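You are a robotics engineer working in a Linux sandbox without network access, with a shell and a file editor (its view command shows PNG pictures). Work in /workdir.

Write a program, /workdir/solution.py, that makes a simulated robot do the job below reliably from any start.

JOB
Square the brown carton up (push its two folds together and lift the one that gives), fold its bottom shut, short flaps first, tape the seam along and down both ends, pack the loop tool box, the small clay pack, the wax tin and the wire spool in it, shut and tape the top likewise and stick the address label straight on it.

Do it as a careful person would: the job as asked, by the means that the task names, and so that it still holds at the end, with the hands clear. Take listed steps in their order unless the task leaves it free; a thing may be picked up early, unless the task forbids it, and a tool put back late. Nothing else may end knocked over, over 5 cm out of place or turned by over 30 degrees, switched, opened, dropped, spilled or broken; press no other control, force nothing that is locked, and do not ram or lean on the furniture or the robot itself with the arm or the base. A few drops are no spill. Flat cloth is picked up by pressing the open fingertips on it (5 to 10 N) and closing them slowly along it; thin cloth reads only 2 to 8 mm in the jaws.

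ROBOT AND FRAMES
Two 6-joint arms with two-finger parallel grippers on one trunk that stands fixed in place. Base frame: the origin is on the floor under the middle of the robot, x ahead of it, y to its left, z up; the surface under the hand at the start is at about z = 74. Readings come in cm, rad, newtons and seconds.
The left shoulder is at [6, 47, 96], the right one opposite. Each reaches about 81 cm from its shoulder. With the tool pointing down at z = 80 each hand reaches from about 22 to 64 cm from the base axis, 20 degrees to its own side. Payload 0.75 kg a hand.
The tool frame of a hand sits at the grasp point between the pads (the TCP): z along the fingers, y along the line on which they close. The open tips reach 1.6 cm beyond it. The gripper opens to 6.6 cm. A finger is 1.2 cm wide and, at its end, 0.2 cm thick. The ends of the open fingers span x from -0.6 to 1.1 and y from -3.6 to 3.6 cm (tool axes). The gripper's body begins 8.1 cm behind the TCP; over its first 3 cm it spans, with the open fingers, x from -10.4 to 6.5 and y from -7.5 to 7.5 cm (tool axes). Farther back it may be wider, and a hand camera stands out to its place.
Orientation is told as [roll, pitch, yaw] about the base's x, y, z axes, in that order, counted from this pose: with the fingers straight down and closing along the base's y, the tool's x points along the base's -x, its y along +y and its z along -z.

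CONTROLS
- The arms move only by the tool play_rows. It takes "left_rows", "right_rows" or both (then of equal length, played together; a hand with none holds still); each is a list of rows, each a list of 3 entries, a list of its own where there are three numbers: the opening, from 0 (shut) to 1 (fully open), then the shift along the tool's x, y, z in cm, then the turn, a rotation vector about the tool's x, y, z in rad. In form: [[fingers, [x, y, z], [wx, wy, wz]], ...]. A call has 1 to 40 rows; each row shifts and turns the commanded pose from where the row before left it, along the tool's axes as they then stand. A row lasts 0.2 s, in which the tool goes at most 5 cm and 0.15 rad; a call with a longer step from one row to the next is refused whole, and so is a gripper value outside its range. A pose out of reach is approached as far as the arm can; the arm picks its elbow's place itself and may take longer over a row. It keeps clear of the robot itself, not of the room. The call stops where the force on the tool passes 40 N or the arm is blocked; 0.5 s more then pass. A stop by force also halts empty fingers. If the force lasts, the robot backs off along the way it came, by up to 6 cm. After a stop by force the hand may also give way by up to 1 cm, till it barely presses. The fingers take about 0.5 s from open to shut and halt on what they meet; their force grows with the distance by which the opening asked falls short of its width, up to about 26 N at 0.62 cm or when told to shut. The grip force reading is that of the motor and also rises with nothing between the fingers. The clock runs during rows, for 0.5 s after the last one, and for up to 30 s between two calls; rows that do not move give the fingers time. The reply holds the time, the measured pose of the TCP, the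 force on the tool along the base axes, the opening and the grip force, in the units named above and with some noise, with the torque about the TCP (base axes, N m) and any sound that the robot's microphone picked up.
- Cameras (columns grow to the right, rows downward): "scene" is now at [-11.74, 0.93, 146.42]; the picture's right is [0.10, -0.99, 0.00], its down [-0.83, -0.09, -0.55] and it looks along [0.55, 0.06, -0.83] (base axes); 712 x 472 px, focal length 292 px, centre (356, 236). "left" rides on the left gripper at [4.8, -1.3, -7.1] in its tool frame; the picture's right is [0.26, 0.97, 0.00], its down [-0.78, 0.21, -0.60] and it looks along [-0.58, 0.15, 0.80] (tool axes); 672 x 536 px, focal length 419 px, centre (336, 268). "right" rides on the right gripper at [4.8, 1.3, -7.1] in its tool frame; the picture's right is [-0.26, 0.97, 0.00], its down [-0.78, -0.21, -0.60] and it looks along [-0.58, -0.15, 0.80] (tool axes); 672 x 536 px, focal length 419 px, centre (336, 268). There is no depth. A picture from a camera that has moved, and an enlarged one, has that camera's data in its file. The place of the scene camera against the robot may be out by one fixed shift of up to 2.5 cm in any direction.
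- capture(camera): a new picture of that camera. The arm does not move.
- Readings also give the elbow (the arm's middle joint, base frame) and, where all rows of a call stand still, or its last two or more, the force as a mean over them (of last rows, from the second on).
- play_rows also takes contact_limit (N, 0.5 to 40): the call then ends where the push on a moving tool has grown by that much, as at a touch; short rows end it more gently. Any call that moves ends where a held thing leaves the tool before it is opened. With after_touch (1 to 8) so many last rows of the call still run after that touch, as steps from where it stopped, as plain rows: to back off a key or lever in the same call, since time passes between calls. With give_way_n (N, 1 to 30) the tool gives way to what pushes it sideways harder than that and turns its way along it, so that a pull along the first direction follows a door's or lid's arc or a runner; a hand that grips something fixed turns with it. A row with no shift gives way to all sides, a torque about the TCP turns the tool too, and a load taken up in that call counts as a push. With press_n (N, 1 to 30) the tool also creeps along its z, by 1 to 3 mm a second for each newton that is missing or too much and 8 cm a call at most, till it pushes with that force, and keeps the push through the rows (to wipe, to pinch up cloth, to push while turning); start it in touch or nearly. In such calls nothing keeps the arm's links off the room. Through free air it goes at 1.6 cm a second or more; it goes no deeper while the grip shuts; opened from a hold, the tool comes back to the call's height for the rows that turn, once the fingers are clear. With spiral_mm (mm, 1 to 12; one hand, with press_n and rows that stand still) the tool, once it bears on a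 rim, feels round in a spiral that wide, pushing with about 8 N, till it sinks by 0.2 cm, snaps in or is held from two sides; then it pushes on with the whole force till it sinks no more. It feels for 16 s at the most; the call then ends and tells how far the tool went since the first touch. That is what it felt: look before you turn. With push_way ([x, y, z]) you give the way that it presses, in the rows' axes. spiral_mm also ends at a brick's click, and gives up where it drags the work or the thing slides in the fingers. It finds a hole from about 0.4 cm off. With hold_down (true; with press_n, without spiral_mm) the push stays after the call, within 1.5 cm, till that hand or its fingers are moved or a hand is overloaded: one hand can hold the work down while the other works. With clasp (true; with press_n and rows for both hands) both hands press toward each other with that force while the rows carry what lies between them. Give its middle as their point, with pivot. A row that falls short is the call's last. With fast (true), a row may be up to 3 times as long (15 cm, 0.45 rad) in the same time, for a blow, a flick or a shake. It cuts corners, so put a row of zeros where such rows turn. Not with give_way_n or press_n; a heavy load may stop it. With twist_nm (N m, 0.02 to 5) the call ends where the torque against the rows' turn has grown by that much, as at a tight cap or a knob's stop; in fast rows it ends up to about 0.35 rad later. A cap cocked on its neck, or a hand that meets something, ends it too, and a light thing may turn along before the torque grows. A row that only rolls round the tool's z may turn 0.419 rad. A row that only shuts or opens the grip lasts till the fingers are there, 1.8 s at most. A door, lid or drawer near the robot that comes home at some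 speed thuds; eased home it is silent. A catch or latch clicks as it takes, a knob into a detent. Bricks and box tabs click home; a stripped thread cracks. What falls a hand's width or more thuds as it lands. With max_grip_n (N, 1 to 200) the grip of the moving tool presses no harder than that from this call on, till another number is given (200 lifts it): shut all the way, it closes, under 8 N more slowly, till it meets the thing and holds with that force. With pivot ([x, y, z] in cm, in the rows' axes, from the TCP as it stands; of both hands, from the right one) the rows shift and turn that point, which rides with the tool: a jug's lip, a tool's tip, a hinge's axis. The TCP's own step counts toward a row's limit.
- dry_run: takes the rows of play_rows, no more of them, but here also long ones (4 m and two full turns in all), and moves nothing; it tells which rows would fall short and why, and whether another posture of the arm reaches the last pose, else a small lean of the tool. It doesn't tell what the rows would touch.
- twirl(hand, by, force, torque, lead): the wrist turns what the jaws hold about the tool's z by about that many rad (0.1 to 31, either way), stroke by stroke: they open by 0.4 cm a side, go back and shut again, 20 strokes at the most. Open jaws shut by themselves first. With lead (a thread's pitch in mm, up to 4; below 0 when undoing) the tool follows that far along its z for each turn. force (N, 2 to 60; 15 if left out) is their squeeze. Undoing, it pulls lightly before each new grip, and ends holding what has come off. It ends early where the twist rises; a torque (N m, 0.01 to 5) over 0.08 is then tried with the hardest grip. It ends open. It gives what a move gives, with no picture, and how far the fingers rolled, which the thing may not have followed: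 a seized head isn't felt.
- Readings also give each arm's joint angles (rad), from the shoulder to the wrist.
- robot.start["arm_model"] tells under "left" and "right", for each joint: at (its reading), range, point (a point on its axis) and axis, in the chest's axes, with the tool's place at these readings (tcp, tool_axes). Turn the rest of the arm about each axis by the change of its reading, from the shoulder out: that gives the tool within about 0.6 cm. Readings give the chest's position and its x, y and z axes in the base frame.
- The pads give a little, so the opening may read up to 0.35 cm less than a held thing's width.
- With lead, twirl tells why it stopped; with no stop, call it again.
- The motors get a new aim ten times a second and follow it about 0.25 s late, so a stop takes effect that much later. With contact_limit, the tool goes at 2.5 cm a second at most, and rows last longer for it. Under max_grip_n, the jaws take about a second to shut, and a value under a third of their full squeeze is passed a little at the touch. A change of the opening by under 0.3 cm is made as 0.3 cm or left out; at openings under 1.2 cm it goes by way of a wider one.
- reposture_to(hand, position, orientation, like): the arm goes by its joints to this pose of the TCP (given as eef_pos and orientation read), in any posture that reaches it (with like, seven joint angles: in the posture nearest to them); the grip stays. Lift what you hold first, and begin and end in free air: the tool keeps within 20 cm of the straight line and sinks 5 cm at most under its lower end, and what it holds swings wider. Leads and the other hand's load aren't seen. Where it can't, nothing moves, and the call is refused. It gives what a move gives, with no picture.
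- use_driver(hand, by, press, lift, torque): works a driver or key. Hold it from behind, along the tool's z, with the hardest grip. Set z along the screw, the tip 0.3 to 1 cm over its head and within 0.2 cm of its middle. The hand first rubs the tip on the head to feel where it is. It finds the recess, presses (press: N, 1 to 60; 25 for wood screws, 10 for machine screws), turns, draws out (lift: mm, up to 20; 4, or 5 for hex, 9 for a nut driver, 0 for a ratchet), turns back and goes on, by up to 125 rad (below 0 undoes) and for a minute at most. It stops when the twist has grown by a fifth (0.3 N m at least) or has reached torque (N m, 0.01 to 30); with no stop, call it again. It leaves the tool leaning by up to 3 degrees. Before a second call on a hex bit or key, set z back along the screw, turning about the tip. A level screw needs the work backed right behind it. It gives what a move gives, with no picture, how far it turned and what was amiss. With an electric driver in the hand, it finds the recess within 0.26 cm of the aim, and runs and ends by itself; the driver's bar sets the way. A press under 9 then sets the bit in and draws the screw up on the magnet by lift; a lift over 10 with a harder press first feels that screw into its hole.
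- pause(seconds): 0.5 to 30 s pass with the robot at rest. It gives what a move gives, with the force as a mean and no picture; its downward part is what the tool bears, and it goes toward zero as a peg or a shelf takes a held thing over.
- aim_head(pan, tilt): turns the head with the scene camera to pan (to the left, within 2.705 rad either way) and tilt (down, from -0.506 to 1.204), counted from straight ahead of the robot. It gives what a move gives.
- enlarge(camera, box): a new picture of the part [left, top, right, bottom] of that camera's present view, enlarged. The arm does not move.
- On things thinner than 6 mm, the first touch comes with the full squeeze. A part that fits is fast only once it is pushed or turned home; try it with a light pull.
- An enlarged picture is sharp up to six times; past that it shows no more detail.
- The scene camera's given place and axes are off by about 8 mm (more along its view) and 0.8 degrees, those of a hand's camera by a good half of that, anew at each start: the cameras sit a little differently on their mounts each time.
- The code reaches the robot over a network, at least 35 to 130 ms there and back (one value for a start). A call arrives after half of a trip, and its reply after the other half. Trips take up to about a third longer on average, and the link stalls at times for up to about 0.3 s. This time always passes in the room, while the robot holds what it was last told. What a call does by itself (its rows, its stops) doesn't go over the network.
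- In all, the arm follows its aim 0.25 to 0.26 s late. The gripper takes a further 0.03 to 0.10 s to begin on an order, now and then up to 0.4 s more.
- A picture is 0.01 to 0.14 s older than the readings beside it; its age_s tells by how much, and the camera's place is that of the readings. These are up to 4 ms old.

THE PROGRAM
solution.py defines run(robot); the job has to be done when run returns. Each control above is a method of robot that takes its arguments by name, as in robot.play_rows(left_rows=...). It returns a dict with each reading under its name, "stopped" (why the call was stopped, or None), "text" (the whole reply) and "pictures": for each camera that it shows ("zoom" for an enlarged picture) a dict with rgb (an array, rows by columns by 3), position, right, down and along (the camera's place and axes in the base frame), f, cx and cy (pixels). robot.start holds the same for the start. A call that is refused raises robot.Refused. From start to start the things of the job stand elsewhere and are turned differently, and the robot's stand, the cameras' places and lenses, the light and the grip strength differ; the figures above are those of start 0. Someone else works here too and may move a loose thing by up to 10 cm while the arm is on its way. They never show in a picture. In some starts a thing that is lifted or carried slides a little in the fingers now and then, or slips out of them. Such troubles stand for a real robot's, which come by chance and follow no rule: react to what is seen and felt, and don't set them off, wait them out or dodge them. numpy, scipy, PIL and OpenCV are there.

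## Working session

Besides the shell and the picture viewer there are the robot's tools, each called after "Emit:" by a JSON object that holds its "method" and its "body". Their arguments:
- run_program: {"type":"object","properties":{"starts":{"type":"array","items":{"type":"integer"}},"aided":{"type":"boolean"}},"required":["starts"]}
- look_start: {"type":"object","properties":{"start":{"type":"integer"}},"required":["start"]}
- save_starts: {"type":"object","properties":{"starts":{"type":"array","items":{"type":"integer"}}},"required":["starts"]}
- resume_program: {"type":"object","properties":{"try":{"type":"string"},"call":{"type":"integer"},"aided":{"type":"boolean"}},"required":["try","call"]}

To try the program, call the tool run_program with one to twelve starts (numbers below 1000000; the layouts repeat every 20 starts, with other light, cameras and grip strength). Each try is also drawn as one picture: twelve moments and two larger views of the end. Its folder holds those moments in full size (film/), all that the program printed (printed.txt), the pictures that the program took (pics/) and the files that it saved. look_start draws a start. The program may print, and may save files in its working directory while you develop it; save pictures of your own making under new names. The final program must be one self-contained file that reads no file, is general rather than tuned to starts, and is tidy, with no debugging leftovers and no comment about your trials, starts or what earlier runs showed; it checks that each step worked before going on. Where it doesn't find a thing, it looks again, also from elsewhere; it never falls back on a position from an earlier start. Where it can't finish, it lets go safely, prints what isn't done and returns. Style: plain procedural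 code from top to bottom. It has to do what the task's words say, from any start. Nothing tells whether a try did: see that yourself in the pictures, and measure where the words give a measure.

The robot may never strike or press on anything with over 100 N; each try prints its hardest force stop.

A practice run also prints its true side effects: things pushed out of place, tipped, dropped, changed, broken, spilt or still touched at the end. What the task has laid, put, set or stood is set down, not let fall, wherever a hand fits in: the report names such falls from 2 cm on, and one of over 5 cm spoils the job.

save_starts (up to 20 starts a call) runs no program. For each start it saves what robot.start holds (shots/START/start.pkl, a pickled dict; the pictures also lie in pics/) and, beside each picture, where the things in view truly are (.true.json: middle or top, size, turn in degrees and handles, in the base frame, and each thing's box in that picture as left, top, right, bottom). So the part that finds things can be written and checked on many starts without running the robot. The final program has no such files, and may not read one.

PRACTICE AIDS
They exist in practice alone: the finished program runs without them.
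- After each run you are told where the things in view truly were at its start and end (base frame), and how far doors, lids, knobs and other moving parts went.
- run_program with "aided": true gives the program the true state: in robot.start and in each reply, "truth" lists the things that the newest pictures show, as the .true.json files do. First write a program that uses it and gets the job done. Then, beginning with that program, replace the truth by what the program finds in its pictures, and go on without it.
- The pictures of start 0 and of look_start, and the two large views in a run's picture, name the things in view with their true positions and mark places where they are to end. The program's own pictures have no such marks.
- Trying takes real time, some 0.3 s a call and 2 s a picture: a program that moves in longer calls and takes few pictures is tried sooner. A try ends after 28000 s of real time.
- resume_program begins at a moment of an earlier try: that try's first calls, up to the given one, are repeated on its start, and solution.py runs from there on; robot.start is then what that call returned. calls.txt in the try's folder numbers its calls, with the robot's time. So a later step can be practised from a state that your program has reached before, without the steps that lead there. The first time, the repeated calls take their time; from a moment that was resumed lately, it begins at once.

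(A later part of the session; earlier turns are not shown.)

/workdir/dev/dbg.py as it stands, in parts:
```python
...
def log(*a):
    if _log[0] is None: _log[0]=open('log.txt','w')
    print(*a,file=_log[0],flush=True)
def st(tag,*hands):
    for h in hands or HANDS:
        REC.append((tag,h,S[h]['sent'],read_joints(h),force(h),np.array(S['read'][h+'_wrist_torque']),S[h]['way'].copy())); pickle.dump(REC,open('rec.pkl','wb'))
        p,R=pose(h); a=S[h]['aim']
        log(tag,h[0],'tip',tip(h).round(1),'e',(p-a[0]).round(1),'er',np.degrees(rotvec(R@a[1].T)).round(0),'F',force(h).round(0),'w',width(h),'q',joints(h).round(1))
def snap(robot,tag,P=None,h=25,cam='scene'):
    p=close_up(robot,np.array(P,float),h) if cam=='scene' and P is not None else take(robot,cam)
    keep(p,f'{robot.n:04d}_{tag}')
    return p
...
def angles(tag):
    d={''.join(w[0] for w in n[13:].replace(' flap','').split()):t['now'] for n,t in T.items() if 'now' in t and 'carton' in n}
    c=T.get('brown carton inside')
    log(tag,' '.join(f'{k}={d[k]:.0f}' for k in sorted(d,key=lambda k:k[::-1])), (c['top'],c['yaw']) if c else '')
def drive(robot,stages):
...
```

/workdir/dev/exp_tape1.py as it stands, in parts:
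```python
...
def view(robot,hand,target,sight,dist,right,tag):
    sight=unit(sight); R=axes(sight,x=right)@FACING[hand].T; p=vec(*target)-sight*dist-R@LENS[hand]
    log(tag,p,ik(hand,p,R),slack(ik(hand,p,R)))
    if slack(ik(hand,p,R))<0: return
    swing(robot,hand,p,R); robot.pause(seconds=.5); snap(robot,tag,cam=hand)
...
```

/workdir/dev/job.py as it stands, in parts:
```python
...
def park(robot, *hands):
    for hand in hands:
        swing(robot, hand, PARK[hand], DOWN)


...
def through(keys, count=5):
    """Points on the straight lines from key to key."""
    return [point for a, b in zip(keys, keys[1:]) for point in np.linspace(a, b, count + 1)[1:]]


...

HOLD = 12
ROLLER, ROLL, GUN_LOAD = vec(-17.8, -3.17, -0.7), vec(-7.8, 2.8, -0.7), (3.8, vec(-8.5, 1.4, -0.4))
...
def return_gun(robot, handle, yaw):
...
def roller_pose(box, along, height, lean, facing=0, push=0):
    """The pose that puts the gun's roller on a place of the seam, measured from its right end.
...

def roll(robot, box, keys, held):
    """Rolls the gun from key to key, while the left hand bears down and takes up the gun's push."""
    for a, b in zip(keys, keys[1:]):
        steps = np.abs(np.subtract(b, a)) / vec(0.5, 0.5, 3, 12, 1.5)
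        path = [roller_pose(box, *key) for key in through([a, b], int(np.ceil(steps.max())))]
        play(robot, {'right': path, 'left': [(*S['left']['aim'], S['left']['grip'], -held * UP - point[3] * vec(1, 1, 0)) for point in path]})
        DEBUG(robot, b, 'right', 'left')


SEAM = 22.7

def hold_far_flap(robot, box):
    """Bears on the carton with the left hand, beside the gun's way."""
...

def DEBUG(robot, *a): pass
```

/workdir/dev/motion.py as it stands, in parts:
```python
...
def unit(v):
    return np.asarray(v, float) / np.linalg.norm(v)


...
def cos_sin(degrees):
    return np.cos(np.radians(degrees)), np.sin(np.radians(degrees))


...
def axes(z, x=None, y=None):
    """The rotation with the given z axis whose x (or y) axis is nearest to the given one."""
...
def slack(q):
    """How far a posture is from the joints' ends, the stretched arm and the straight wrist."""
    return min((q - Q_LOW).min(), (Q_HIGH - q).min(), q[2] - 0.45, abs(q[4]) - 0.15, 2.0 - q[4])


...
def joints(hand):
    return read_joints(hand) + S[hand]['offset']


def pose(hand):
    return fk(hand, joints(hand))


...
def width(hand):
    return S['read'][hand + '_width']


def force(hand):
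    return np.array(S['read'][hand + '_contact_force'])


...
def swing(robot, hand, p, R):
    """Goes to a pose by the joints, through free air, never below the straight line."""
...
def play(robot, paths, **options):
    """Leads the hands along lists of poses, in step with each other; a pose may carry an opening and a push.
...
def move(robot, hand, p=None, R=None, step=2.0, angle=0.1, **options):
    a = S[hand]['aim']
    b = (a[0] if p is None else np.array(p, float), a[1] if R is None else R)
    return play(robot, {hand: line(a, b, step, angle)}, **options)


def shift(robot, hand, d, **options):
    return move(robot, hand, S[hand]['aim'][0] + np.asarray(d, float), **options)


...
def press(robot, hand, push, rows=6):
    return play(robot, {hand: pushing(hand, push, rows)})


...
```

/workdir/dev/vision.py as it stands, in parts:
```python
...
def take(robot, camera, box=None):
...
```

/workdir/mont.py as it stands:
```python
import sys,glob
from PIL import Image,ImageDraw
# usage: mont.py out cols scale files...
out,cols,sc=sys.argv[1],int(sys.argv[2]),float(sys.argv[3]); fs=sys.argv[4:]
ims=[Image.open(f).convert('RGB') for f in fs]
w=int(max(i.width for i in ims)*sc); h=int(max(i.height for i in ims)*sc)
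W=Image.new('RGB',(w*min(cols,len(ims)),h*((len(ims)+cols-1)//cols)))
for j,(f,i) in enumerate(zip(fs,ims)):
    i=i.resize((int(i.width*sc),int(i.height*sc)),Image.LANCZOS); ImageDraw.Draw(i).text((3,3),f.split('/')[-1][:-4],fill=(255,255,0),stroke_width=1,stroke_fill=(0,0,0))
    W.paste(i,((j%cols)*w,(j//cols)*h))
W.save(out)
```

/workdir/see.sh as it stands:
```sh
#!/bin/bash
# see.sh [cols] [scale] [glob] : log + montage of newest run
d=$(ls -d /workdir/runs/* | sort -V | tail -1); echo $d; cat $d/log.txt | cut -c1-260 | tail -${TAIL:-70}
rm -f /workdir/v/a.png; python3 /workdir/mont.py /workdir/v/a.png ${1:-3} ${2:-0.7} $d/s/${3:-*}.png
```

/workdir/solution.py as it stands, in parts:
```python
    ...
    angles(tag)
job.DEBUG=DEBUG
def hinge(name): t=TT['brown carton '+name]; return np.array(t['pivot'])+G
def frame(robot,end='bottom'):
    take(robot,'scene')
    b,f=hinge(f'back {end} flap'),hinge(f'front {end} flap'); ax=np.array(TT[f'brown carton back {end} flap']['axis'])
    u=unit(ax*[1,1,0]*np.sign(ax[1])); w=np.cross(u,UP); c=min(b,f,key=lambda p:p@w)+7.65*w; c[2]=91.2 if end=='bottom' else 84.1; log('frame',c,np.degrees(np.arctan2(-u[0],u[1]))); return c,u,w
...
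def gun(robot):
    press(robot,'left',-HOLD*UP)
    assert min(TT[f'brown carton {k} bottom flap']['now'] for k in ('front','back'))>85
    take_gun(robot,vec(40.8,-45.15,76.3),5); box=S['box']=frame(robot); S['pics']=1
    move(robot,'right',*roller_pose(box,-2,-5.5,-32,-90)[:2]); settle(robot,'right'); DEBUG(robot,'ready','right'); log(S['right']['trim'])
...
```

View /workdir/v/a.png

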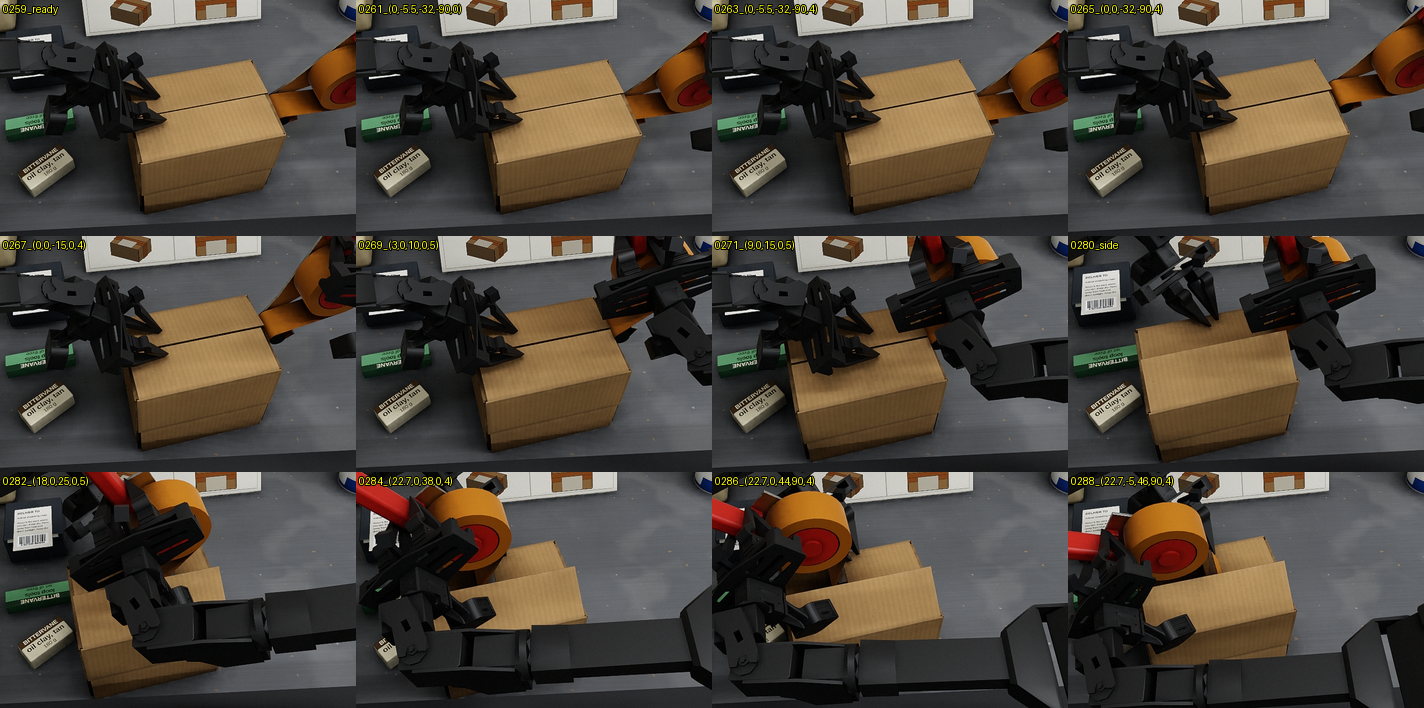

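```bash
cd /workdir && python3 - <<'E'
s=open('dev/job.py').read()
s=s.replace("HOLD = 12","HOLD = 18")
s=s.replace("""def roll(robot, box, keys, held):
    \"\"\"Rolls the gun from key to key, while the left hand bears down and takes up the gun's push.\"\"\"""","""def roll(robot, box, keys):""")
s=s.replace("""        path = [roller_pose(box, *key) for key in through([a, b], int(np.ceil(steps.max())))]
        play(robot, {'right': path, 'left': [(*S['left']['aim'], S['left']['grip'], -held * UP - point[3] * vec(1, 1, 0)) for point in path]})
""","""        play(robot, {'right': [roller_pose(box, *key) for key in through([a, b], int(np.ceil(steps.max())))]})
""")
s=s.replace("""    shift(robot, 'left', -1.0 * UP, step=0.5)
    press(robot, 'left', -HOLD * UP)""","""    shift(robot, 'left', -1.0 * UP, step=0.5)
    press(robot, 'left', -12 * UP)""")
open('dev/job.py','w').write(s)
s=open('solution.py').read()
s=s.replace("    press(robot,'left',-HOLD*UP)\n","").replace("],HOLD)","])").replace("F=4\n","F=7\n").replace(",0,5)",",0,9)")
s=s.replace("DEBUG(robot, b, 'right', 'left')","")
open('solution.py','w').write(s)
E
echo "064_start6 bend" > resume.txt
```

```text
(no output)
```

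Emit:
{"method": "resume_program", "body": {"try": "064_start6", "call": 220, "aided": true}}

```text
start 6: the program ran to its end; ended at 439 s after 72 calls; force stops 0; side effects: kit carton back bottom is still touched; kit gun is still touched; picture: runs/067_start6/film.png
truly, at the start (base frame, cm): brown carton middle [43.0, -10.7, 74.2], turned -80.0 degrees; loop tool box middle [42.2, 18.3, 75.2], turned 100.0 degrees; brown carton inside top [38.9, -11.4, 81.8], turned -80.0 degrees; small clay pack middle [31.9, 14.1, 75.6], turned -54.0 degrees; wax tin middle [39.5, 36.2, 75.3], turned -137.0 degrees; wire spool middle [30.4, 30.6, 75.7], turned 36.0 degrees; address label middle [55.0, 20.1, 81.5], turned -83.0 degrees; brown carton left bottom flap middle [34.3, -8.7, 74.8], turned to 0.0 degrees (shut 90.0, open 0.0); lid middle [41.0, 47.5, 84.6], turned -90.0 degrees; brown carton front bottom flap middle [34.5, -12.2, 74.2], turned to 0.0 degrees (shut 90.0, open 0.0); brown carton left wall middle [42.4, -7.2, 74.8], turned to 2.0 degrees (shut 90.0, open 0.0); brown carton left top flap middle [50.5, -5.8, 74.8], turned to 0.0 degrees (shut 90.0, open 0.0); brown carton front top flap middle [51.5, -9.2, 74.2], turned to 0.0 degrees (shut 90.0, open 0.0); shellac tub middle [41.0, 47.5, 79.4], turned -90.0 degrees; brown carton back bottom flap middle [37.1, -27.0, 75.1], turned to 0.0 degrees (shut 90.0, open 0.0); brown carton back wall middle [45.6, -25.5, 75.1], turned to 178.0 degrees (shut 90.0, open 0.0)
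truly, at the end (base frame, cm): brown carton middle [25.1, -11.4, 86.4], turned -80.0 degrees; loop tool box middle [42.2, 18.4, 75.2], turned 100.0 degrees; brown carton inside top [32.7, -10.1, 90.6], turned -80.0 degrees; small clay pack middle [32.0, 16.1, 75.6], turned -51.0 degrees; wax tin middle [39.5, 36.2, 75.3], turned -137.0 degrees; wire spool middle [30.4, 30.6, 75.7], turned 36.0 degrees; address label middle [55.0, 20.1, 81.5], turned -83.0 degrees; red tape gun middle [31.9, 7.4, 104.2], turned -82.0 degrees; brown carton left bottom flap middle [31.4, -3.1, 90.2], turned to 99.6 degrees (shut 90.0, open 0.0); brown carton back bottom flap middle [36.6, -10.1, 91.2], turned to 90.5 degrees (shut 90.0, open 0.0); brown carton left wall middle [30.9, 0.6, 86.4], turned to 87.6 degrees (shut 90.0, open 0.0); brown carton back wall middle [40.4, -9.4, 86.4], turned to 92.4 degrees (shut 90.0, open 0.0); brown carton front bottom flap middle [28.9, -10.8, 91.2], turned to 90.5 degrees (shut 90.0, open 0.0); brown carton left top flap middle [30.9, 0.6, 78.1], turned to 0.3 degrees (shut 90.0, open 0.0); brown carton right bottom flap middle [34.1, -17.7, 90.4], turned to 96.8 degrees (shut 90.0, open 0.0); brown carton right wall middle [34.6, -21.4, 86.4], turned to 87.6 degrees (shut 90.0, open 0.0)
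truly, parts that move: brown carton left bottom flap turns from 90 (shut) to 0 (open) degrees: 0 at the start, 0 to 109 on the way, 99.6 at the end; brown carton front bottom flap turns from 90 (shut) to 0 (open) degrees: 0 at the start, -11.9 to 90.6 on the way, 90.5 at the end; brown carton left wall turns from 90 (shut) to 0 (open) degrees: 2 at the start, 2 to 89.2 on the way, 87.6 at the end; brown carton left top flap turns from 90 (shut) to 0 (open) degrees: 0 at the start, 0 to 0.4 on the way, 0.3 at the end; brown carton front top flap turns from 90 (shut) to 0 (open) degrees: 0 at the start, 0 to 1.3 on the way, 1.2 at the end; brown carton back bottom flap turns from 90 (shut) to 0 (open) degrees: 0 at the start, -11.2 to 90.5 on the way, 90.5 at the end; brown carton back wall turns from 90 (shut) to 0 (open) degrees: 178 at the start, 90.8 to 178 on the way, 92.4 at the end; brown carton right bottom flap turns from 90 (shut) to 0 (open) degrees: 109.4 at the start, 96.8 to 109.4 on the way, 96.8 at the end
```

```bash
cd /workdir && TAIL=52 ./see.sh 4 0.5 | cut -c1-115
```

```text
/workdir/runs/067_start6
== done gun call 262 t 398.5
(0, -5.5, -32, -90, 0) r tip [ 40.  -34.5  99.5] e [ 0.1 -0.5 -0.1] er [-1. -0. -0.] F [-4. -6. -0.] w 2.18 q [ 0.6
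(0, -5.5, -32, -90, 0) l tip [32.4 -4.  91.8] e [-0.2  0.  -0. ] er [ 0. -0. -0.] F [ 2. -4. 17.] w 4.18 q [1.  0.4
   roller -1.9 0.2 -5.8 [-0.35, 0.18, 0.07] 90 [25.1, -11.5, 86.4]
(0, -5.5, -32, -90, 0) bb=90 fb=91 lb=100 rb=97 ft=1 lt=0 bw=92 lw=88 ([32.7, -10.2, 90.6], -81.0)
(0, -5.5, -32, -90, 7) r tip [ 39.9 -33.9  99.6] e [0.1 0.1 0.1] er [-0. -1.  1.] F [-2. -8. -2.] w 2.23 q [ 0.6 -0
(0, -5.5, -32, -90, 7) l tip [32.4 -4.  91.8] e [-0.2  0.1 -0. ] er [ 0. -0. -1.] F [ 1. -4. 16.] w 4.18 q [1.  0.4
   roller -1.2 0.1 -5.5 [-0.72, -0.1, -0.11] 90 [25.1, -11.4, 86.4]
(0, -5.5, -32, -90, 7) bb=90 fb=91 lb=100 rb=97 ft=1 lt=0 bw=92 lw=88 ([32.7, -10.2, 90.6], -81.0)
  [267] TEXT ['heard: rip, rip']
(0, 0, -32, -90, 7) r tip [ 39.9 -33.8 104.6] e [ 0.1  0.2 -0.5] er [-0.  0.  1.] F [ -0.  -2. -11.] w 2.23 q [ 0.6
(0, 0, -32, -90, 7) l tip [32.4 -4.  91.8] e [-0.2  0.1 -0. ] er [ 0. -0. -1.] F [ 1. -1. 17.] w 4.18 q [1.  0.4 1.
   roller -1.1 -0.1 -0.5 [-0.65, -0.24, -0.05] 90 [25.1, -11.4, 86.4]
(0, 0, -32, -90, 7) bb=90 fb=91 lb=100 rb=97 ft=1 lt=0 bw=92 lw=88 ([32.7, -10.2, 90.6], -81.0)
(0, 0, -15, 0, 7) r tip [ 39.1 -28.9 108.7] e [ 0.2 -0.5 -0.6] er [-3. -0. -0.] F [-2. -6. -4.] w 2.19 q [ 0.9 -0.4
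(0, 0, -15, 0, 7) l tip [32.4 -4.  91.8] e [-0.2  0.1 -0. ] er [ 0. -0. -1.] F [ 1. -4. 16.] w 4.18 q [1.  0.4 1.7 
   roller -1.4 0.1 0.3 [-0.11, 0.04, 0.15] 90 [25.1, -11.4, 86.4]
(0, 0, -15, 0, 7) bb=90 fb=91 lb=100 rb=97 ft=1 lt=0 bw=92 lw=88 ([32.7, -10.2, 90.6], -81.0)
  [271] TEXT ['heard: rip']
(3, 0, 10, 0, 9) r tip [ 38.1 -18.8 110.6] e [ 0.9 -1.  -0.4] er [-4. -1. -1.] F [ -1. -10.  -3.] w 2.28 q [ 1.2 -0
(3, 0, 10, 0, 9) l tip [32.3 -4.  91.7] e [-0.3  0.1 -0.1] er [ 0. -0. -1.] F [ 0. -2. 16.] w 4.18 q [1.  0.4 1.7 0
   roller 0.7 0.7 0.9 [-0.75, -0.07, 0.17] 90 [25.1, -11.4, 86.4]
(3, 0, 10, 0, 9) bb=90 fb=91 lb=100 rb=97 ft=1 lt=0 bw=92 lw=88 ([32.7, -10.1, 90.6], -80.0)
  [273] TEXT ['heard: rip, rip']
(9, 0, 15, 0, 9) r tip [ 36.7 -10.9 111.2] e [ 0.8 -0.6  0.3] er [-1. -1. -1.] F [ 0. -6.  3.] w 2.23 q [ 1.3  0.1 
(9, 0, 15, 0, 9) l tip [32.3 -4.  91.7] e [-0.3  0.1 -0.1] er [ 0. -0. -1.] F [ 1. -4. 16.] w 4.18 q [1.  0.4 1.7 0
   roller 7.9 1.0 1.5 [-0.18, 0.13, 0.06] 90 [25.1, -11.4, 86.4]
(9, 0, 15, 0, 9) bb=90 fb=91 lb=100 rb=97 ft=1 lt=0 bw=92 lw=88 ([32.7, -10.1, 90.6], -80.0)
== done tape1 call 274 t 413.1
side l tip [38.  -1.5 91.8] e [ 0.1  0.1 -0.2] er [-0.  0.  0.] F [ 2. -2. 14.] w 1.62 q [0.7 0.9 0.8 0.8 1.5 1.4]
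   roller 8.3 1.0 1.5 [-0.09, 0.01, 0.09] 90 [25.1, -11.4, 86.4]
side bb=90 fb=90 lb=100 rb=97 bt=1 lt=0 bw=92 lw=88 ([32.7, -10.1, 90.6], -80.0)
== done side call 284 t 426.9
  [285] TEXT ['heard: rip, rip']
(18, 0, 25, 0, 9) r tip [ 35.2   1.1 110.5] e [ 1.2 -0.6  0.1] er [-1. -1. -1.] F [-0. -8.  0.] w 2.21 q [ 1.4  0.4
(18, 0, 25, 0, 9) l tip [38.  -1.5 91.8] e [ 0.1  0.1 -0.2] er [-0.  0.  0.] F [ 1. -1. 15.] w 1.62 q [0.7 0.9 0.8 
   roller 17.0 1.4 1.4 [-0.21, 0.12, 0.18] 90 [25.1, -11.4, 86.4]
(18, 0, 25, 0, 9) bb=90 fb=90 lb=100 rb=97 bt=1 lt=0 bw=92 lw=88 ([32.7, -10.1, 90.6], -80.0)
(22.7, 0, 38, 0, 7) r tip [ 33.9   9.4 108.9] e [ 1.2 -0.7  0. ] er [ 0. -1. -1.] F [ -2. -10.  -1.] w 2.19 q [ 1.4
(22.7, 0, 38, 0, 7) l tip [38.  -1.5 91.8] e [ 0.1  0.1 -0.2] er [-0.  0.  0.] F [-0. -0. 15.] w 1.62 q [0.7 0.9 0.
   roller 21.9 1.3 1.2 [-0.06, -0.08, -0.07] 90 [25.1, -11.4, 86.4]
(22.7, 0, 38, 0, 7) bb=90 fb=90 lb=100 rb=97 bt=1 lt=0 bw=92 lw=88 ([32.7, -10.1, 90.6], -80.0)
(22.7, 0, 44, 90, 7) r tip [ 34.3  12.  107.6] e [ 2.1 -1.   0.9] er [-3. -3. -2.] F [ -1. -12.  -4.] w 2.18 q [ 1.
(22.7, 0, 44, 90, 7) l tip [38.  -1.5 91.8] e [ 0.1  0.1 -0.2] er [-0.  0.  0.] F [-0.  0. 15.] w 1.62 q [0.7 0.9 0
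   roller 21.7 2.1 1.6 [0.23, 0.14, 0.17] 90 [25.1, -11.4, 86.4]
(22.7, 0, 44, 90, 7) bb=90 fb=90 lb=100 rb=97 bt=1 lt=0 bw=92 lw=88 ([32.7, -10.1, 90.6], -80.0)
  [291] TEXT ['the left forearm leant on something, up to 4 N']
(22.7, -5, 46, 90, 7) r tip [ 34.2  12.5 105.3] e [ 2.1 -1.   3.9] er [-5. -6. -2.] F [-1. -3. 14.] w 2.31 q [ 1.4 
(22.7, -5, 46, 90, 7) l tip [38.2 -1.4 91.8] e [ 0.3  0.3 -0.2] er [-0.  0.  0.] F [ 2. -2. 16.] w 1.62 q [0.7 0.9 
   roller 21.2 2.8 0.1 [-0.8, 0.11, 0.14] 90 [25.1, -11.4, 86.4]
(22.7, -5, 46, 90, 7) bb=90 fb=90 lb=100 rb=97 bt=1 lt=0 bw=92 lw=88 ([32.7, -10.1, 90.6], -80.0)
== done tape2 call 292 t 439.3
```

View /workdir/v/a.png

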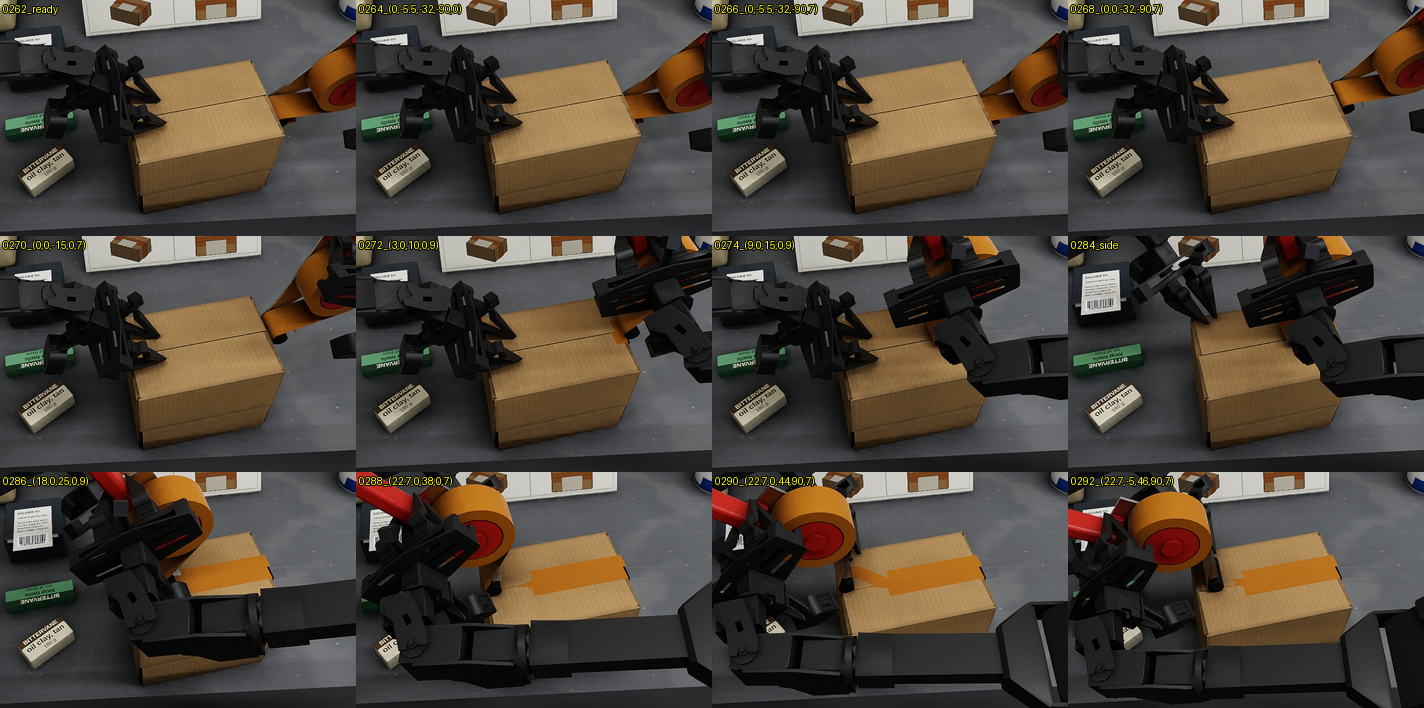

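```bash
cd /workdir && python3 - <<'E'
s=open('dev/job.py').read()
a=s.index('def roll(robot'); b=s.index('SEAM = 22.7')
s=s[:a]+'''def roll(robot, box, keys):
    """Rolls the gun from key to key, and steers it back wherever the soft arm strays along the surface."""
    for a, b in zip(keys, keys[1:]):
        pieces = int(np.ceil((np.abs(np.subtract(b, a)) / vec(2.5, 2, 12, 45, 20)).max()))
        points = through([a, b], 5 * pieces)
        for part in np.split(np.array(points), pieces):
            normal = np.array(cos_sin(part[-1][3])) @ [UP, box[1]]
            before, S['drift'] = S['drift'], S['drift'] - normal * (normal @ S['drift'])
            path = [roller_pose(box, *key) for key in part]
            play(robot, {'right': [(point[0] + drift, *point[1:]) for point, drift in zip(path, np.linspace(before, S['drift'], 5))]})
            (p, R), (q, Q) = path[-1][:2], pose('right')
            S['drift'] = np.clip(S['drift'] + 0.7 * (p + R @ ROLLER - q - Q @ ROLLER), -3, 3)
            DEBUG(robot, part[-1].round(1), 'right', quiet=True)
        DEBUG(robot, b)


'''+s[b:]
s=s.replace("def DEBUG(robot, *a): pass","def DEBUG(robot, *a, **k): pass")
s=s.replace("""            before, S['drift'] = S['drift'], S['drift'] - normal * (normal @ S['drift'])
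""","").replace("""            play(robot, {'right': [(point[0] + drift, *point[1:]) for point, drift in zip(path, np.linspace(before, S['drift'], 5))]})""","""            play(robot, {'right': [(point[0] + S['drift'] - normal * (normal @ S['drift']), *point[1:]) for point in path]})""")
s=s.replace("""            S['drift'] = np.clip(S['drift'] + 0.7 * (p + R @ ROLLER - q - Q @ ROLLER), -3, 3)
""","""            drift = np.clip(S['drift'] + 0.7 * (p + R @ ROLLER - q - Q @ ROLLER), -2.5, 2.5)
            S['drift'] = drift - normal * (normal @ drift)
""")
open('dev/job.py','w').write(s)
s=open('solution.py').read()
a=s.index('def DEBUG'); b=s.index('job.DEBUG=DEBUG')
s=s[:a]+'''def DEBUG(robot,tag,*hands,quiet=False):
    if quiet:
        c,u,w=S['box']; p,R=pose('right'); r=p+R@ROLLER-(c-11.35*u+.2*UP); log(tag,'at',vec(r@u,r@w,r[2]).round(1),'T',round(np.dot(S['read']['right_wrist_torque'],w),2),'F',force('right').round(0),width('right'),'d',S['drift'].round(1),joints('right')[2].round(1)); return
    if hands: st(tag,*hands)
    if S.get('pics'): snap(robot,str(tag).replace(' ',''),V,19)
    else: take(robot,'scene')
    angles(tag)
'''+s[b:]
a=s.index('F=7\n')
s=s[:a]+'''F=8; P=14
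def tape1(robot):
    S['drift']=np.zeros(3); S['right']['trim']*=0
    roll(robot,S['box'],[(-2,-5.5,-32,-90,0),(0,-5.5,-32,-90,0),(0,-5.5,-32,-90,F),(0,.7,-32,-90,F),(0,0,-24,-20,4),(1.5,0,-15,0,P),(4,0,10,0,P),(9,0,15,0,P)])
def side(robot):
    box=S['box']; press(robot,'left',0*UP); shift(robot,'left',4*UP+5*box[1]); hold_far_flap(robot,box); DEBUG(robot,'side','left')
def tape2(robot):
    roll(robot,S['box'],[(9,0,15,0,P),(18,0,25,0,P),(SEAM,0,38,0,P),(SEAM+.7,0,42,30,8),(SEAM,-1,46,90,F),(SEAM,-5.5,46,90,F+2)])
def cut(robot):
    roll(robot,S['box'],[(SEAM,-5.5,46,90,F+2),(SEAM,-5.5,40,90,F+2),(SEAM,-5.5,35,90,F+2),(SEAM,-5.5,30,90,F+2),(SEAM+3,-5.5,30,90,0)])
def run(robot): drive(robot,[stand,place,flare,shortr,shortl,bend,longs,gun,tape1,side,tape2,cut])
'''
open('solution.py','w').write(s)
E
echo "067_start6 gun" > resume.txt
```

```text
(no output)
```

Emit:
{"method": "resume_program", "body": {"try": "067_start6", "call": 262, "aided": true}}

```text
start 6: the program ran to its end; ended at 466 s after 57 calls; force stops 0; side effects: kit carton back bottom is still touched; kit gun is still touched; picture: runs/068_start6/film.png
truly, at the start (base frame, cm): brown carton middle [43.0, -10.7, 74.2], turned -80.0 degrees; loop tool box middle [42.2, 18.3, 75.2], turned 100.0 degrees; brown carton inside top [38.9, -11.4, 81.8], turned -80.0 degrees; small clay pack middle [31.9, 14.1, 75.6], turned -54.0 degrees; wax tin middle [39.5, 36.2, 75.3], turned -137.0 degrees; wire spool middle [30.4, 30.6, 75.7], turned 36.0 degrees; address label middle [55.0, 20.1, 81.5], turned -83.0 degrees; brown carton left bottom flap middle [34.3, -8.7, 74.8], turned to 0.0 degrees (shut 90.0, open 0.0); lid middle [41.0, 47.5, 84.6], turned -90.0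 degrees; brown carton front bottom flap middle [34.5, -12.2, 74.2], turned to 0.0 degrees (shut 90.0, open 0.0); brown carton left wall middle [42.4, -7.2, 74.8], turned to 2.0 degrees (shut 90.0, open 0.0); brown carton left top flap middle [50.5, -5.8, 74.8], turned to 0.0 degrees (shut 90.0, open 0.0); brown carton front top flap middle [51.5, -9.2, 74.2], turned to 0.0 degrees (shut 90.0, open 0.0); shellac tub middle [41.0, 47.5, 79.4], turned -90.0 degrees; brown carton back bottom flap middle [37.1, -27.0, 75.1], turned to 0.0 degrees (shut 90.0, open 0.0); brown carton back wall middle [45.6, -25.5, 75.1], turned to 178.0 degrees (shut 90.0, open 0.0)
truly, at the end (base frame, cm): brown carton middle [25.8, -13.2, 86.4], turned -77.0 degrees; loop tool box middle [42.2, 18.4, 75.2], turned 100.0 degrees; brown carton inside top [33.3, -11.4, 90.6], turned -77.0 degrees; wax tin middle [39.5, 36.2, 75.3], turned -137.0 degrees; wire spool middle [30.4, 30.6, 75.7], turned 36.0 degrees; address label middle [55.0, 20.1, 81.5], turned -83.0 degrees; red tape gun middle [29.8, 8.3, 99.3], turned -75.0 degrees; brown carton left bottom flap middle [31.5, -4.5, 90.2], turned to 99.6 degrees (shut 90.0, open 0.0); brown carton left wall middle [30.8, -0.8, 86.4], turned to 87.7 degrees (shut 90.0, open 0.0); brown carton back bottom flap middle [37.2, -11.1, 91.2], turned to 90.5 degrees (shut 90.0, open 0.0); brown carton back wall middle [40.9, -10.2, 86.4], turned to 92.3 degrees (shut 90.0, open 0.0); brown carton front bottom flap middle [29.5, -12.3, 91.2], turned to 90.5 degrees (shut 90.0, open 0.0); brown carton left top flap middle [30.8, -0.8, 78.2], turned to 0.3 degrees (shut 90.0, open 0.0); brown carton back top flap middle [40.9, -10.2, 77.8], turned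 to 0.1 degrees (shut 90.0, open 0.0); brown carton right bottom flap middle [35.2, -18.8, 90.4], turned to 96.8 degrees (shut 90.0, open 0.0); brown carton right wall middle [36.0, -22.6, 86.4], turned to 87.7 degrees (shut 90.0, open 0.0)
truly, parts that move: brown carton left bottom flap turns from 90 (shut) to 0 (open) degrees: 0 at the start, 0 to 99.6 on the way, 99.6 at the end; brown carton front bottom flap turns from 90 (shut) to 0 (open) degrees: 0 at the start, 0 to 90.6 on the way, 90.5 at the end; brown carton left wall turns from 90 (shut) to 0 (open) degrees: 2 at the start, 2 to 87.9 on the way, 87.7 at the end; brown carton left top flap turns from 90 (shut) to 0 (open) degrees: 0 at the start, 0 to 0.4 on the way, 0.3 at the end; brown carton front top flap turns from 90 (shut) to 0 (open) degrees: 0 at the start, 0 to 1.3 on the way, 1.2 at the end; brown carton back bottom flap turns from 90 (shut) to 0 (open) degrees: 0 at the start, 0 to 90.5 on the way, 90.5 at the end; brown carton back wall turns from 90 (shut) to 0 (open) degrees: 178 at the start, 92.1 to 178 on the way, 92.3 at the end; brown carton right bottom flap turns from 90 (shut) to 0 (open) degrees: 96.8 at the start, 96.8 to 96.8 on the way, 96.8 at the end
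```

```bash
cd /workdir && TAIL=100 ./see.sh 5 0.42 | sed 's/  */ /g' | cut -c1-125
```

```text
/workdir/runs/068_start6
[ 0. -5.5 -32. -90. 0. ] at [-1.8 0.5 -5.2] T -0.5 F [-2. -8. -0.] 2.19 d [-0.3 -0.1 -0.2] 2.8
(0, -5.5, -32, -90, 0) bb=90 fb=91 lb=100 rb=97 ft=1 lt=0 bw=92 lw=88 ([32.7, -10.2, 90.6], -81.0)
[ 0. -5.5 -32. -90. 8. ] at [-0.5 -0.2 -5.1] T -0.77 F [-0. -6. -1.] 2.3 d [-0.2 -0. -0.4] 2.8
(0, -5.5, -32, -90, 8) bb=90 fb=91 lb=100 rb=97 lt=0 bw=92 lw=88 rw=88 ([32.7, -10.2, 90.6], -81.0)
[ 0. -4. -32. -90. 8.] at [-0.4 -0.4 -4.1] T -0.68 F [ -0. -4. -12.] 2.31 d [ 0.1 0. -0.3] 2.8
[ 0. -2.4 -32. -90. 8. ] at [-0.4 0. -2.5] T -0.51 F [ 1. -4. -11.] 2.31 d [ 0.1 0. -0.2] 2.8
[ 0. -0.8 -32. -90. 8. ] at [-0.4 0. -0.8] T -0.57 F [ 2. -3. -11.] 2.31 d [ 0.1 0. -0.3] 2.7
[ 0. 0.7 -32. -90. 8. ] at [-0.4 -0.2 0.7] T -0.66 F [ 1. -2. -11.] 2.31 d [ 0.2 0. -0.3] 2.7
(0, 0.7, -32, -90, 8) bb=90 fb=91 lb=100 rb=97 ft=1 lt=0 bw=92 lw=88 ([32.7, -10.1, 90.7], -81.0)
[ 0. 0.4 -28. -55. 6. ] at [-0.6 -0.1 0.7] T -0.15 F [ 2. 0. -10.] 2.3 d [ 0.3 -0.1 -0.2] 2.7
[ 0. 0. -24. -20. 4.] at [-0.7 0.3 1.2] T -0.09 F [-4. -4. -4.] 2.26 d [ 0.1 -0. -0. ] 2.6
(0, 0, -24, -20, 4) bb=90 fb=91 lb=100 rb=97 ft=1 lt=0 bw=92 lw=88 ([32.7, -10.1, 90.7], -81.0)
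[ 1.5 0. -15. 0. 14. ] at [-0.4 -0.2 -0.4] T -0.45 F [-2. -8. -4.] 2.26 d [0. 1.3 0. ] 2.5
(1.5, 0, -15, 0, 14) bb=90 fb=91 lb=100 rb=97 ft=1 lt=0 bw=92 lw=88 ([32.7, -10.1, 90.7], -81.0)
 [277] TEXT ['heard: rip']
[ 2.3 0. -6.7 0. 14. ] at [ 1.5 -0. -0.4] T -0.78 F [ -1. -10. -5.] 2.4 d [-0.1 1.9 0. ] 2.4
[ 3.2 0. 1.7 0. 14. ] at [ 2.9 -0.1 -0.1] T -0.87 F [ -1. -11. -5.] 2.52 d [-0. 2.1 0. ] 2.3
 [279] TEXT ['heard: rip']
[ 4. 0. 10. 0. 14.] at [4.2 0.1 0.4] T -0.96 F [ -1. -11. -2.] 2.58 d [-0.1 1.9 0. ] 2.2
(4, 0, 10, 0, 14) bb=90 fb=91 lb=100 rb=97 ft=1 lt=0 bw=92 lw=88 ([32.7, -10.1, 90.6], -80.0)
 [281] TEXT ['heard: rip']
[ 6.5 0. 12.5 0. 14. ] at [7.9 0.1 1. ] T -0.29 F [-1. -6. 1.] 2.58 d [0. 1. 0.] 2.1
 [282] TEXT ['heard: rip']
[ 9. 0. 15. 0. 14.] at [ 9.5 -0. 0.9] T -0.25 F [-0. -6. 1.] 2.55 d [0.1 0.6 0. ] 2.0
(9, 0, 15, 0, 14) bb=90 fb=91 lb=100 rb=97 ft=1 lt=0 bw=92 lw=88 ([32.7, -10.1, 90.6], -80.0)
== done tape1 call 283 t 422.4
side l tip [38. -1.6 91.8] e [ 0.1 0. -0.2] er [ 0. -0. -0.] F [-2. 1. 13.] w 1.62 q [0.7 0.9 0.8 0.8 1.5 1.4]
side bb=90 fb=90 lb=100 rb=97 bt=1 lt=0 bw=92 lw=88 ([32.7, -10.1, 90.6], -80.0)
== done side call 293 t 436.6
 [294] TEXT ['heard: rip']
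[11.2 0. 17.5 0. 14. ] at [11.5 -0.1 0.9] T -0.22 F [-1. -7. 2.] 2.52 d [0.2 0.4 0. ] 1.9
 [295] TEXT ['heard: rip']
[13.5 0. 20. 0. 14. ] at [13.9 0. 0.8] T -0.18 F [-1. -7. 0.] 2.5 d [0.3 0.1 0. ] 1.8
 [296] TEXT ['heard: rip']
[15.8 0. 22.5 0. 14. ] at [16. -0.1 0.7] T -0.22 F [-1. -8. 0.] 2.47 d [ 0.4 -0. 0. ] 1.6
 [297] TEXT ['heard: rip']
[18. 0. 25. 0. 14.] at [18. 0.2 0.7] T -0.14 F [-0. -7. 0.] 2.45 d [ 0.3 -0.1 0. ] 1.5
(18, 0, 25, 0, 14) bb=90 fb=90 lb=100 rb=97 bt=1 lt=0 bw=92 lw=88 ([32.7, -10.1, 90.6], -80.0)
 [299] TEXT ['heard: rip']
[20.4 0. 31.5 0. 14. ] at [20.5 -0. 0.4] T -0.25 F [-0. -8. -0.] 2.41 d [ 0.3 -0.2 0. ] 1.3
 [300] TEXT ['heard: rip']
[22.7 0. 38. 0. 14. ] at [23.1 -0.1 0.2] T -0.26 F [ -0. -10. 0.] 2.4 d [ 0.4 -0.5 0. ] 1.0
(22.7, 0, 38, 0, 14) bb=90 fb=90 lb=100 rb=97 bt=1 lt=0 bw=92 lw=88 ([32.7, -10.1, 90.6], -80.0)
[23.4 0. 42. 30. 8. ] at [23.4 0.7 1.4] T 0.15 F [ -2. -10. -2.] 2.18 d [-0.1 -0. 0. ] 0.9
(23.4, 0, 42, 30, 8) bb=90 fb=90 lb=100 rb=97 bt=1 lt=0 bw=92 lw=88 ([32.7, -10.1, 90.6], -80.0)
[23. -0.5 44. 60. 8. ] at [23.8 0.4 0.4] T 0.66 F [ -2. -10. -4.] 2.18 d [-0.4 0.1 -0.2] 0.8
[22.7 -1. 46. 90. 8. ] at [23.5 0.4 0.4] T 0.69 F [-2. 4. -2.] 2.19 d [-0.7 -0.1 -1.2] 0.8
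(22.7, -1, 46, 90, 8) bb=90 fb=90 lb=100 rb=97 bt=1 lt=0 bw=92 lw=88 ([32.7, -10.1, 90.6], -80.0)
[22.7 -2.5 46. 90. 8.7] at [23.1 0.2 -2.4] T 0.72 F [ 0. 5. -3.] 2.24 d [-0.8 -0.1 -1.2] 0.8
[22.7 -4. 46. 90. 9.3] at [23. 0.1 -3.9] T 0.74 F [-1. -2. -2.] 2.24 d [-0.9 -0.1 -1.3] 0.9
[22.7 -5.5 46. 90. 10. ] at [22.9 0.1 -5.1] T 0.7 F [ 0. 6. -1.] 2.26 d [-0.9 -0.2 -1.6] 0.9
(22.7, -5.5, 46, 90, 10) bb=90 fb=90 lb=100 rb=97 bt=1 lt=0 bw=92 lw=88 ([32.7, -10.1, 90.6], -80.0)
== done tape2 call 310 t 456.9
[22.7 -5.5 40. 90. 10. ] at [22.8 -0.1 -5.9] T 0.63 F [-1. 18. -4.] 2.26 d [-0.9 -0.1 -1.3] 1.0
(22.7, -5.5, 40, 90, 10) bb=90 fb=90 lb=100 rb=97 bt=0 lt=0 bw=92 lw=88 ([33.0, -10.8, 90.6], -78.0)
[22.7 -5.5 35. 90. 10. ] at [22.8 0. -5.5] T 0.61 F [ 0. 17. -4.] 2.26 d [-0.9 -0.1 -1.3] 1.1
(22.7, -5.5, 35, 90, 10) bb=90 fb=90 lb=100 rb=97 bt=0 lt=0 bw=92 lw=88 ([33.2, -11.1, 90.6], -77.0)
[22.7 -5.5 30. 90. 10. ] at [22.9 0. -5.4] T 0.62 F [ 1. 16. -3.] 2.26 d [-0.9 -0.1 -1.4] 1.2
(22.7, -5.5, 30, 90, 10) bb=90 fb=90 lb=100 rb=97 bt=0 lt=0 bw=92 lw=88 ([33.3, -11.4, 90.6], -77.0)
 [317] TEXT ['heard: snap']
[24.2 -5.5 30. 90. 5. ] at [24.6 -0.1 -5.7] T 0.17 F [-2. -8. -3.] 2.28 d [-0.8 -0.1 -1.2] 1.1
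[25.7 -5.5 30. 90. 0. ] at [27.3 -0.5 -5.5] T 0.21 F [ -0. -12. -4.] 2.28 d [-0.5 -0.1 -1.2] 1.0
(25.7, -5.5, 30, 90, 0) bb=90 fb=90 lb=100 rb=97 bt=0 lt=0 bw=92 lw=88 ([33.3, -11.4, 90.6], -77.0)
== done cut call 319 t 465.8
```

View /workdir/v/a.png

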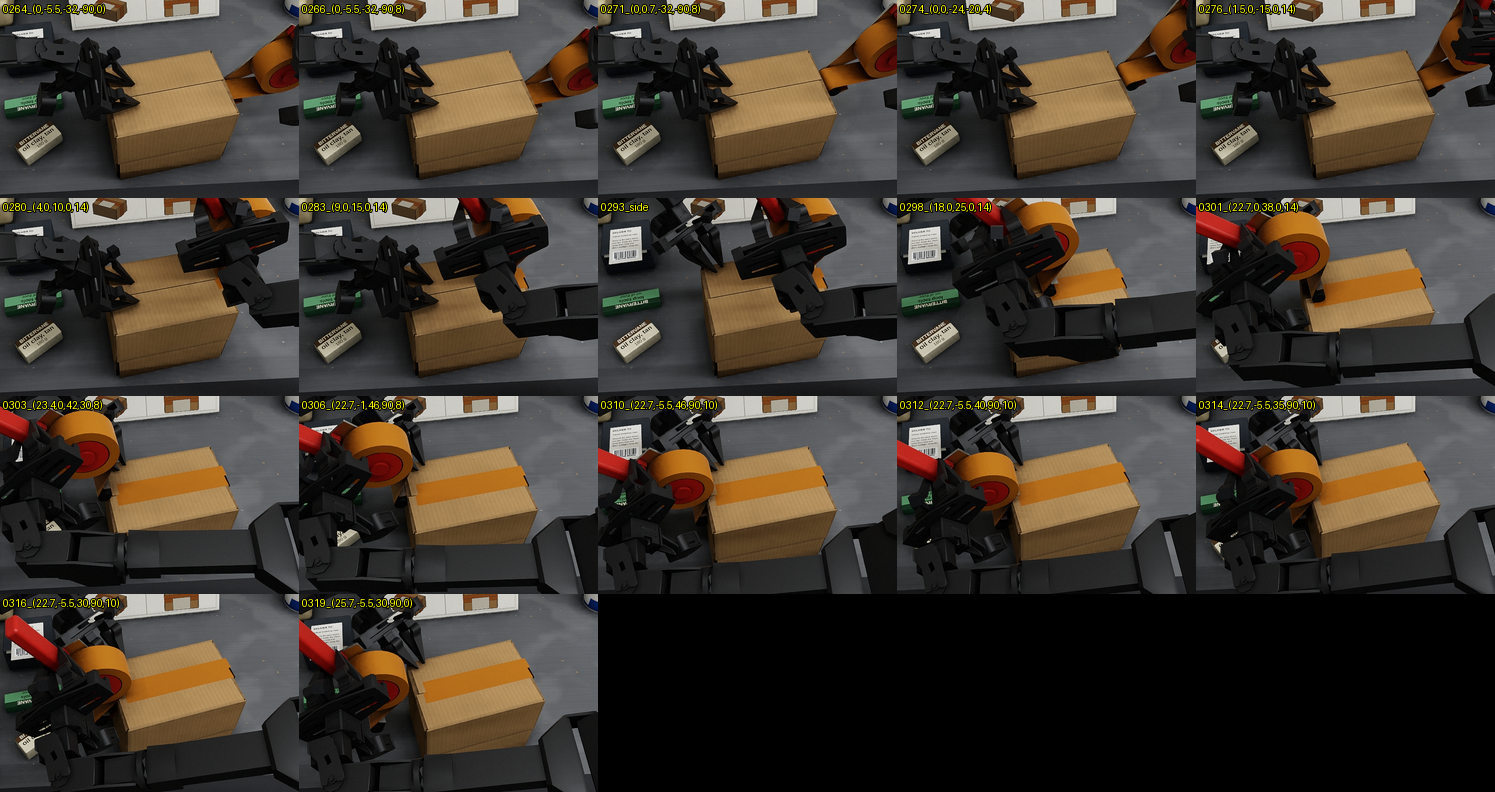

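```bash
cd /workdir && python3 - <<'E'
s=open('solution.py').read()
s=s.replace("def run(robot): drive(robot,[stand,place,flare,shortr,shortl,bend,longs,gun,tape1,side,tape2,cut])",'''def view(robot,hand,P,sight,d,tag):
    best=None
    for a in range(0,360,15):
        R=axes(sight,x=[.3,1,.1])@rz(a)@FACING[hand].T; p=P-unit(sight)*d-R@LENS[hand]; s=slack(ik(hand,p,R))-.3*abs(ik(hand,p,R)[3])+.02*p[2]
        if best is None or s>best[0]: best=(s,p,R)
    swing(robot,hand,*best[1:]); robot.pause(seconds=.5); snap(robot,tag,cam=hand); park(robot,hand)
def ends(robot,end='bottom'):
    c,u,w=frame(robot,end)
    view(robot,'right',c-11*u-2*UP,u-.8*UP+.2*w,28,'rend'); view(robot,'left',c+11*u-2*UP,-u-.8*UP+.2*w,28,'lend')
def back(robot):
    box=S['box']; shift(robot,'right',9*UP-3*box[2]); press(robot,'left',0*UP); shift(robot,'left',6*UP+3*box[2]+3*box[1])
    move(robot,'right',*roller_pose(box,5,6,10)[:2]); park(robot,'left'); move(robot,'right',*roller_pose(box,-8,4,-15)[:2]); S['pics']=0
    return_gun(robot,vec(40.8,-45.15,76.3),5); park(robot,'right'); take(robot,'scene'); log(TT['red tape gun']); ends(robot)
def run(robot): drive(robot,[stand,place,flare,shortr,shortl,bend,longs,gun,tape1,side,tape2,cut,back])''')
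open('solution.py','w').write(s)
E
echo "068_start6 cut" > resume.txt
```

```text
(no output)
```

Emit:
{"method": "resume_program", "body": {"try": "068_start6", "call": 319, "aided": true}}

```text
start 6: the program ran to its end; ended at 535 s after 25 calls; force stops 0; side effects: kit tub tipped; kit tub on the floor; kit tub was pushed out of place; picture: runs/069_start6/film.png
truly, at the start (base frame, cm): brown carton middle [43.0, -10.7, 74.2], turned -80.0 degrees; loop tool box middle [42.2, 18.3, 75.2], turned 100.0 degrees; brown carton inside top [38.9, -11.4, 81.8], turned -80.0 degrees; small clay pack middle [31.9, 14.1, 75.6], turned -54.0 degrees; wax tin middle [39.5, 36.2, 75.3], turned -137.0 degrees; wire spool middle [30.4, 30.6, 75.7], turned 36.0 degrees; address label middle [55.0, 20.1, 81.5], turned -83.0 degrees; brown carton left bottom flap middle [34.3, -8.7, 74.8], turned to 0.0 degrees (shut 90.0, open 0.0); lid middle [41.0, 47.5, 84.6], turned -90.0 degrees; brown carton front bottom flap middle [34.5, -12.2, 74.2], turned to 0.0 degrees (shut 90.0, open 0.0); brown carton left wall middle [42.4, -7.2, 74.8], turned to 2.0 degrees (shut 90.0, open 0.0); brown carton left top flap middle [50.5, -5.8, 74.8], turned to 0.0 degrees (shut 90.0, open 0.0); brown carton front top flap middle [51.5, -9.2, 74.2], turned to 0.0 degrees (shut 90.0, open 0.0); shellac tub middle [41.0, 47.5, 79.4], turned -90.0 degrees; brown carton back bottom flap middle [37.1, -27.0, 75.1], turned to 0.0 degrees (shut 90.0, open 0.0); brown carton back wall middle [45.6, -25.5, 75.1], turned to 178.0 degrees (shut 90.0, open 0.0)
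truly, at the end (base frame, cm): brown carton middle [29.4, -63.1, 86.4], turned -105.0 degrees; loop tool box middle [42.2, 18.4, 75.2], turned 100.0 degrees; brown carton inside top [36.8, -65.1, 90.6], turned -105.0 degrees; small clay pack middle [32.0, 16.1, 75.6], turned -51.0 degrees; wax tin middle [39.5, 36.2, 75.3], turned -137.0 degrees; wire spool middle [30.4, 30.6, 75.7], turned 36.0 degrees; address label middle [55.0, 20.1, 81.5], turned -83.0 degrees; brown carton front bottom flap middle [33.1, -64.1, 91.2], turned to 90.5 degrees (shut 90.0, open 0.0); brown carton left bottom flap middle [38.6, -58.2, 90.2], turned to 99.4 degrees (shut 90.0, open 0.0); brown carton back bottom flap middle [40.4, -66.7, 91.2], turned to 90.5 degrees (shut 90.0, open 0.0); brown carton left wall middle [39.7, -54.6, 86.4], turned to 87.7 degrees (shut 90.0, open 0.0); brown carton right bottom flap middle [34.9, -72.6, 90.4], turned to 96.5 degrees (shut 90.0, open 0.0); lid middle [41.0, 47.5, 84.6], turned -90.0 degrees; brown carton right wall middle [33.8, -76.2, 86.4], turned to 87.7 degrees (shut 90.0, open 0.0); brown carton back wall middle [44.1, -67.7, 86.4], turned to 92.3 degrees (shut 90.0, open 0.0); brown carton front top flap middle [29.5, -63.1, 77.8], turned to 0.7 degrees (shut 90.0, open 0.0)
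truly, parts that move: brown carton left bottom flap turns from 90 (shut) to 0 (open) degrees: 0 at the start, 0 to 99.6 on the way, 99.4 at the end; brown carton front bottom flap turns from 90 (shut) to 0 (open) degrees: 0 at the start, 0 to 90.6 on the way, 90.5 at the end; brown carton left wall turns from 90 (shut) to 0 (open) degrees: 2 at the start, 2 to 87.7 on the way, 87.7 at the end; brown carton left top flap turns from 90 (shut) to 0 (open) degrees: 0 at the start, 0 to 0.4 on the way, 0.3 at the end; brown carton front top flap turns from 90 (shut) to 0 (open) degrees: 0 at the start, 0 to 1.3 on the way, 0.7 at the end; brown carton back bottom flap turns from 90 (shut) to 0 (open) degrees: 0 at the start, 0 to 90.5 on the way, 90.5 at the end; brown carton back wall turns from 90 (shut) to 0 (open) degrees: 178 at the start, 92.3 to 178 on the way, 92.3 at the end; brown carton right bottom flap turns from 90 (shut) to 0 (open) degrees: 96.8 at the start, 96.5 to 96.8 on the way, 96.5 at the end
```

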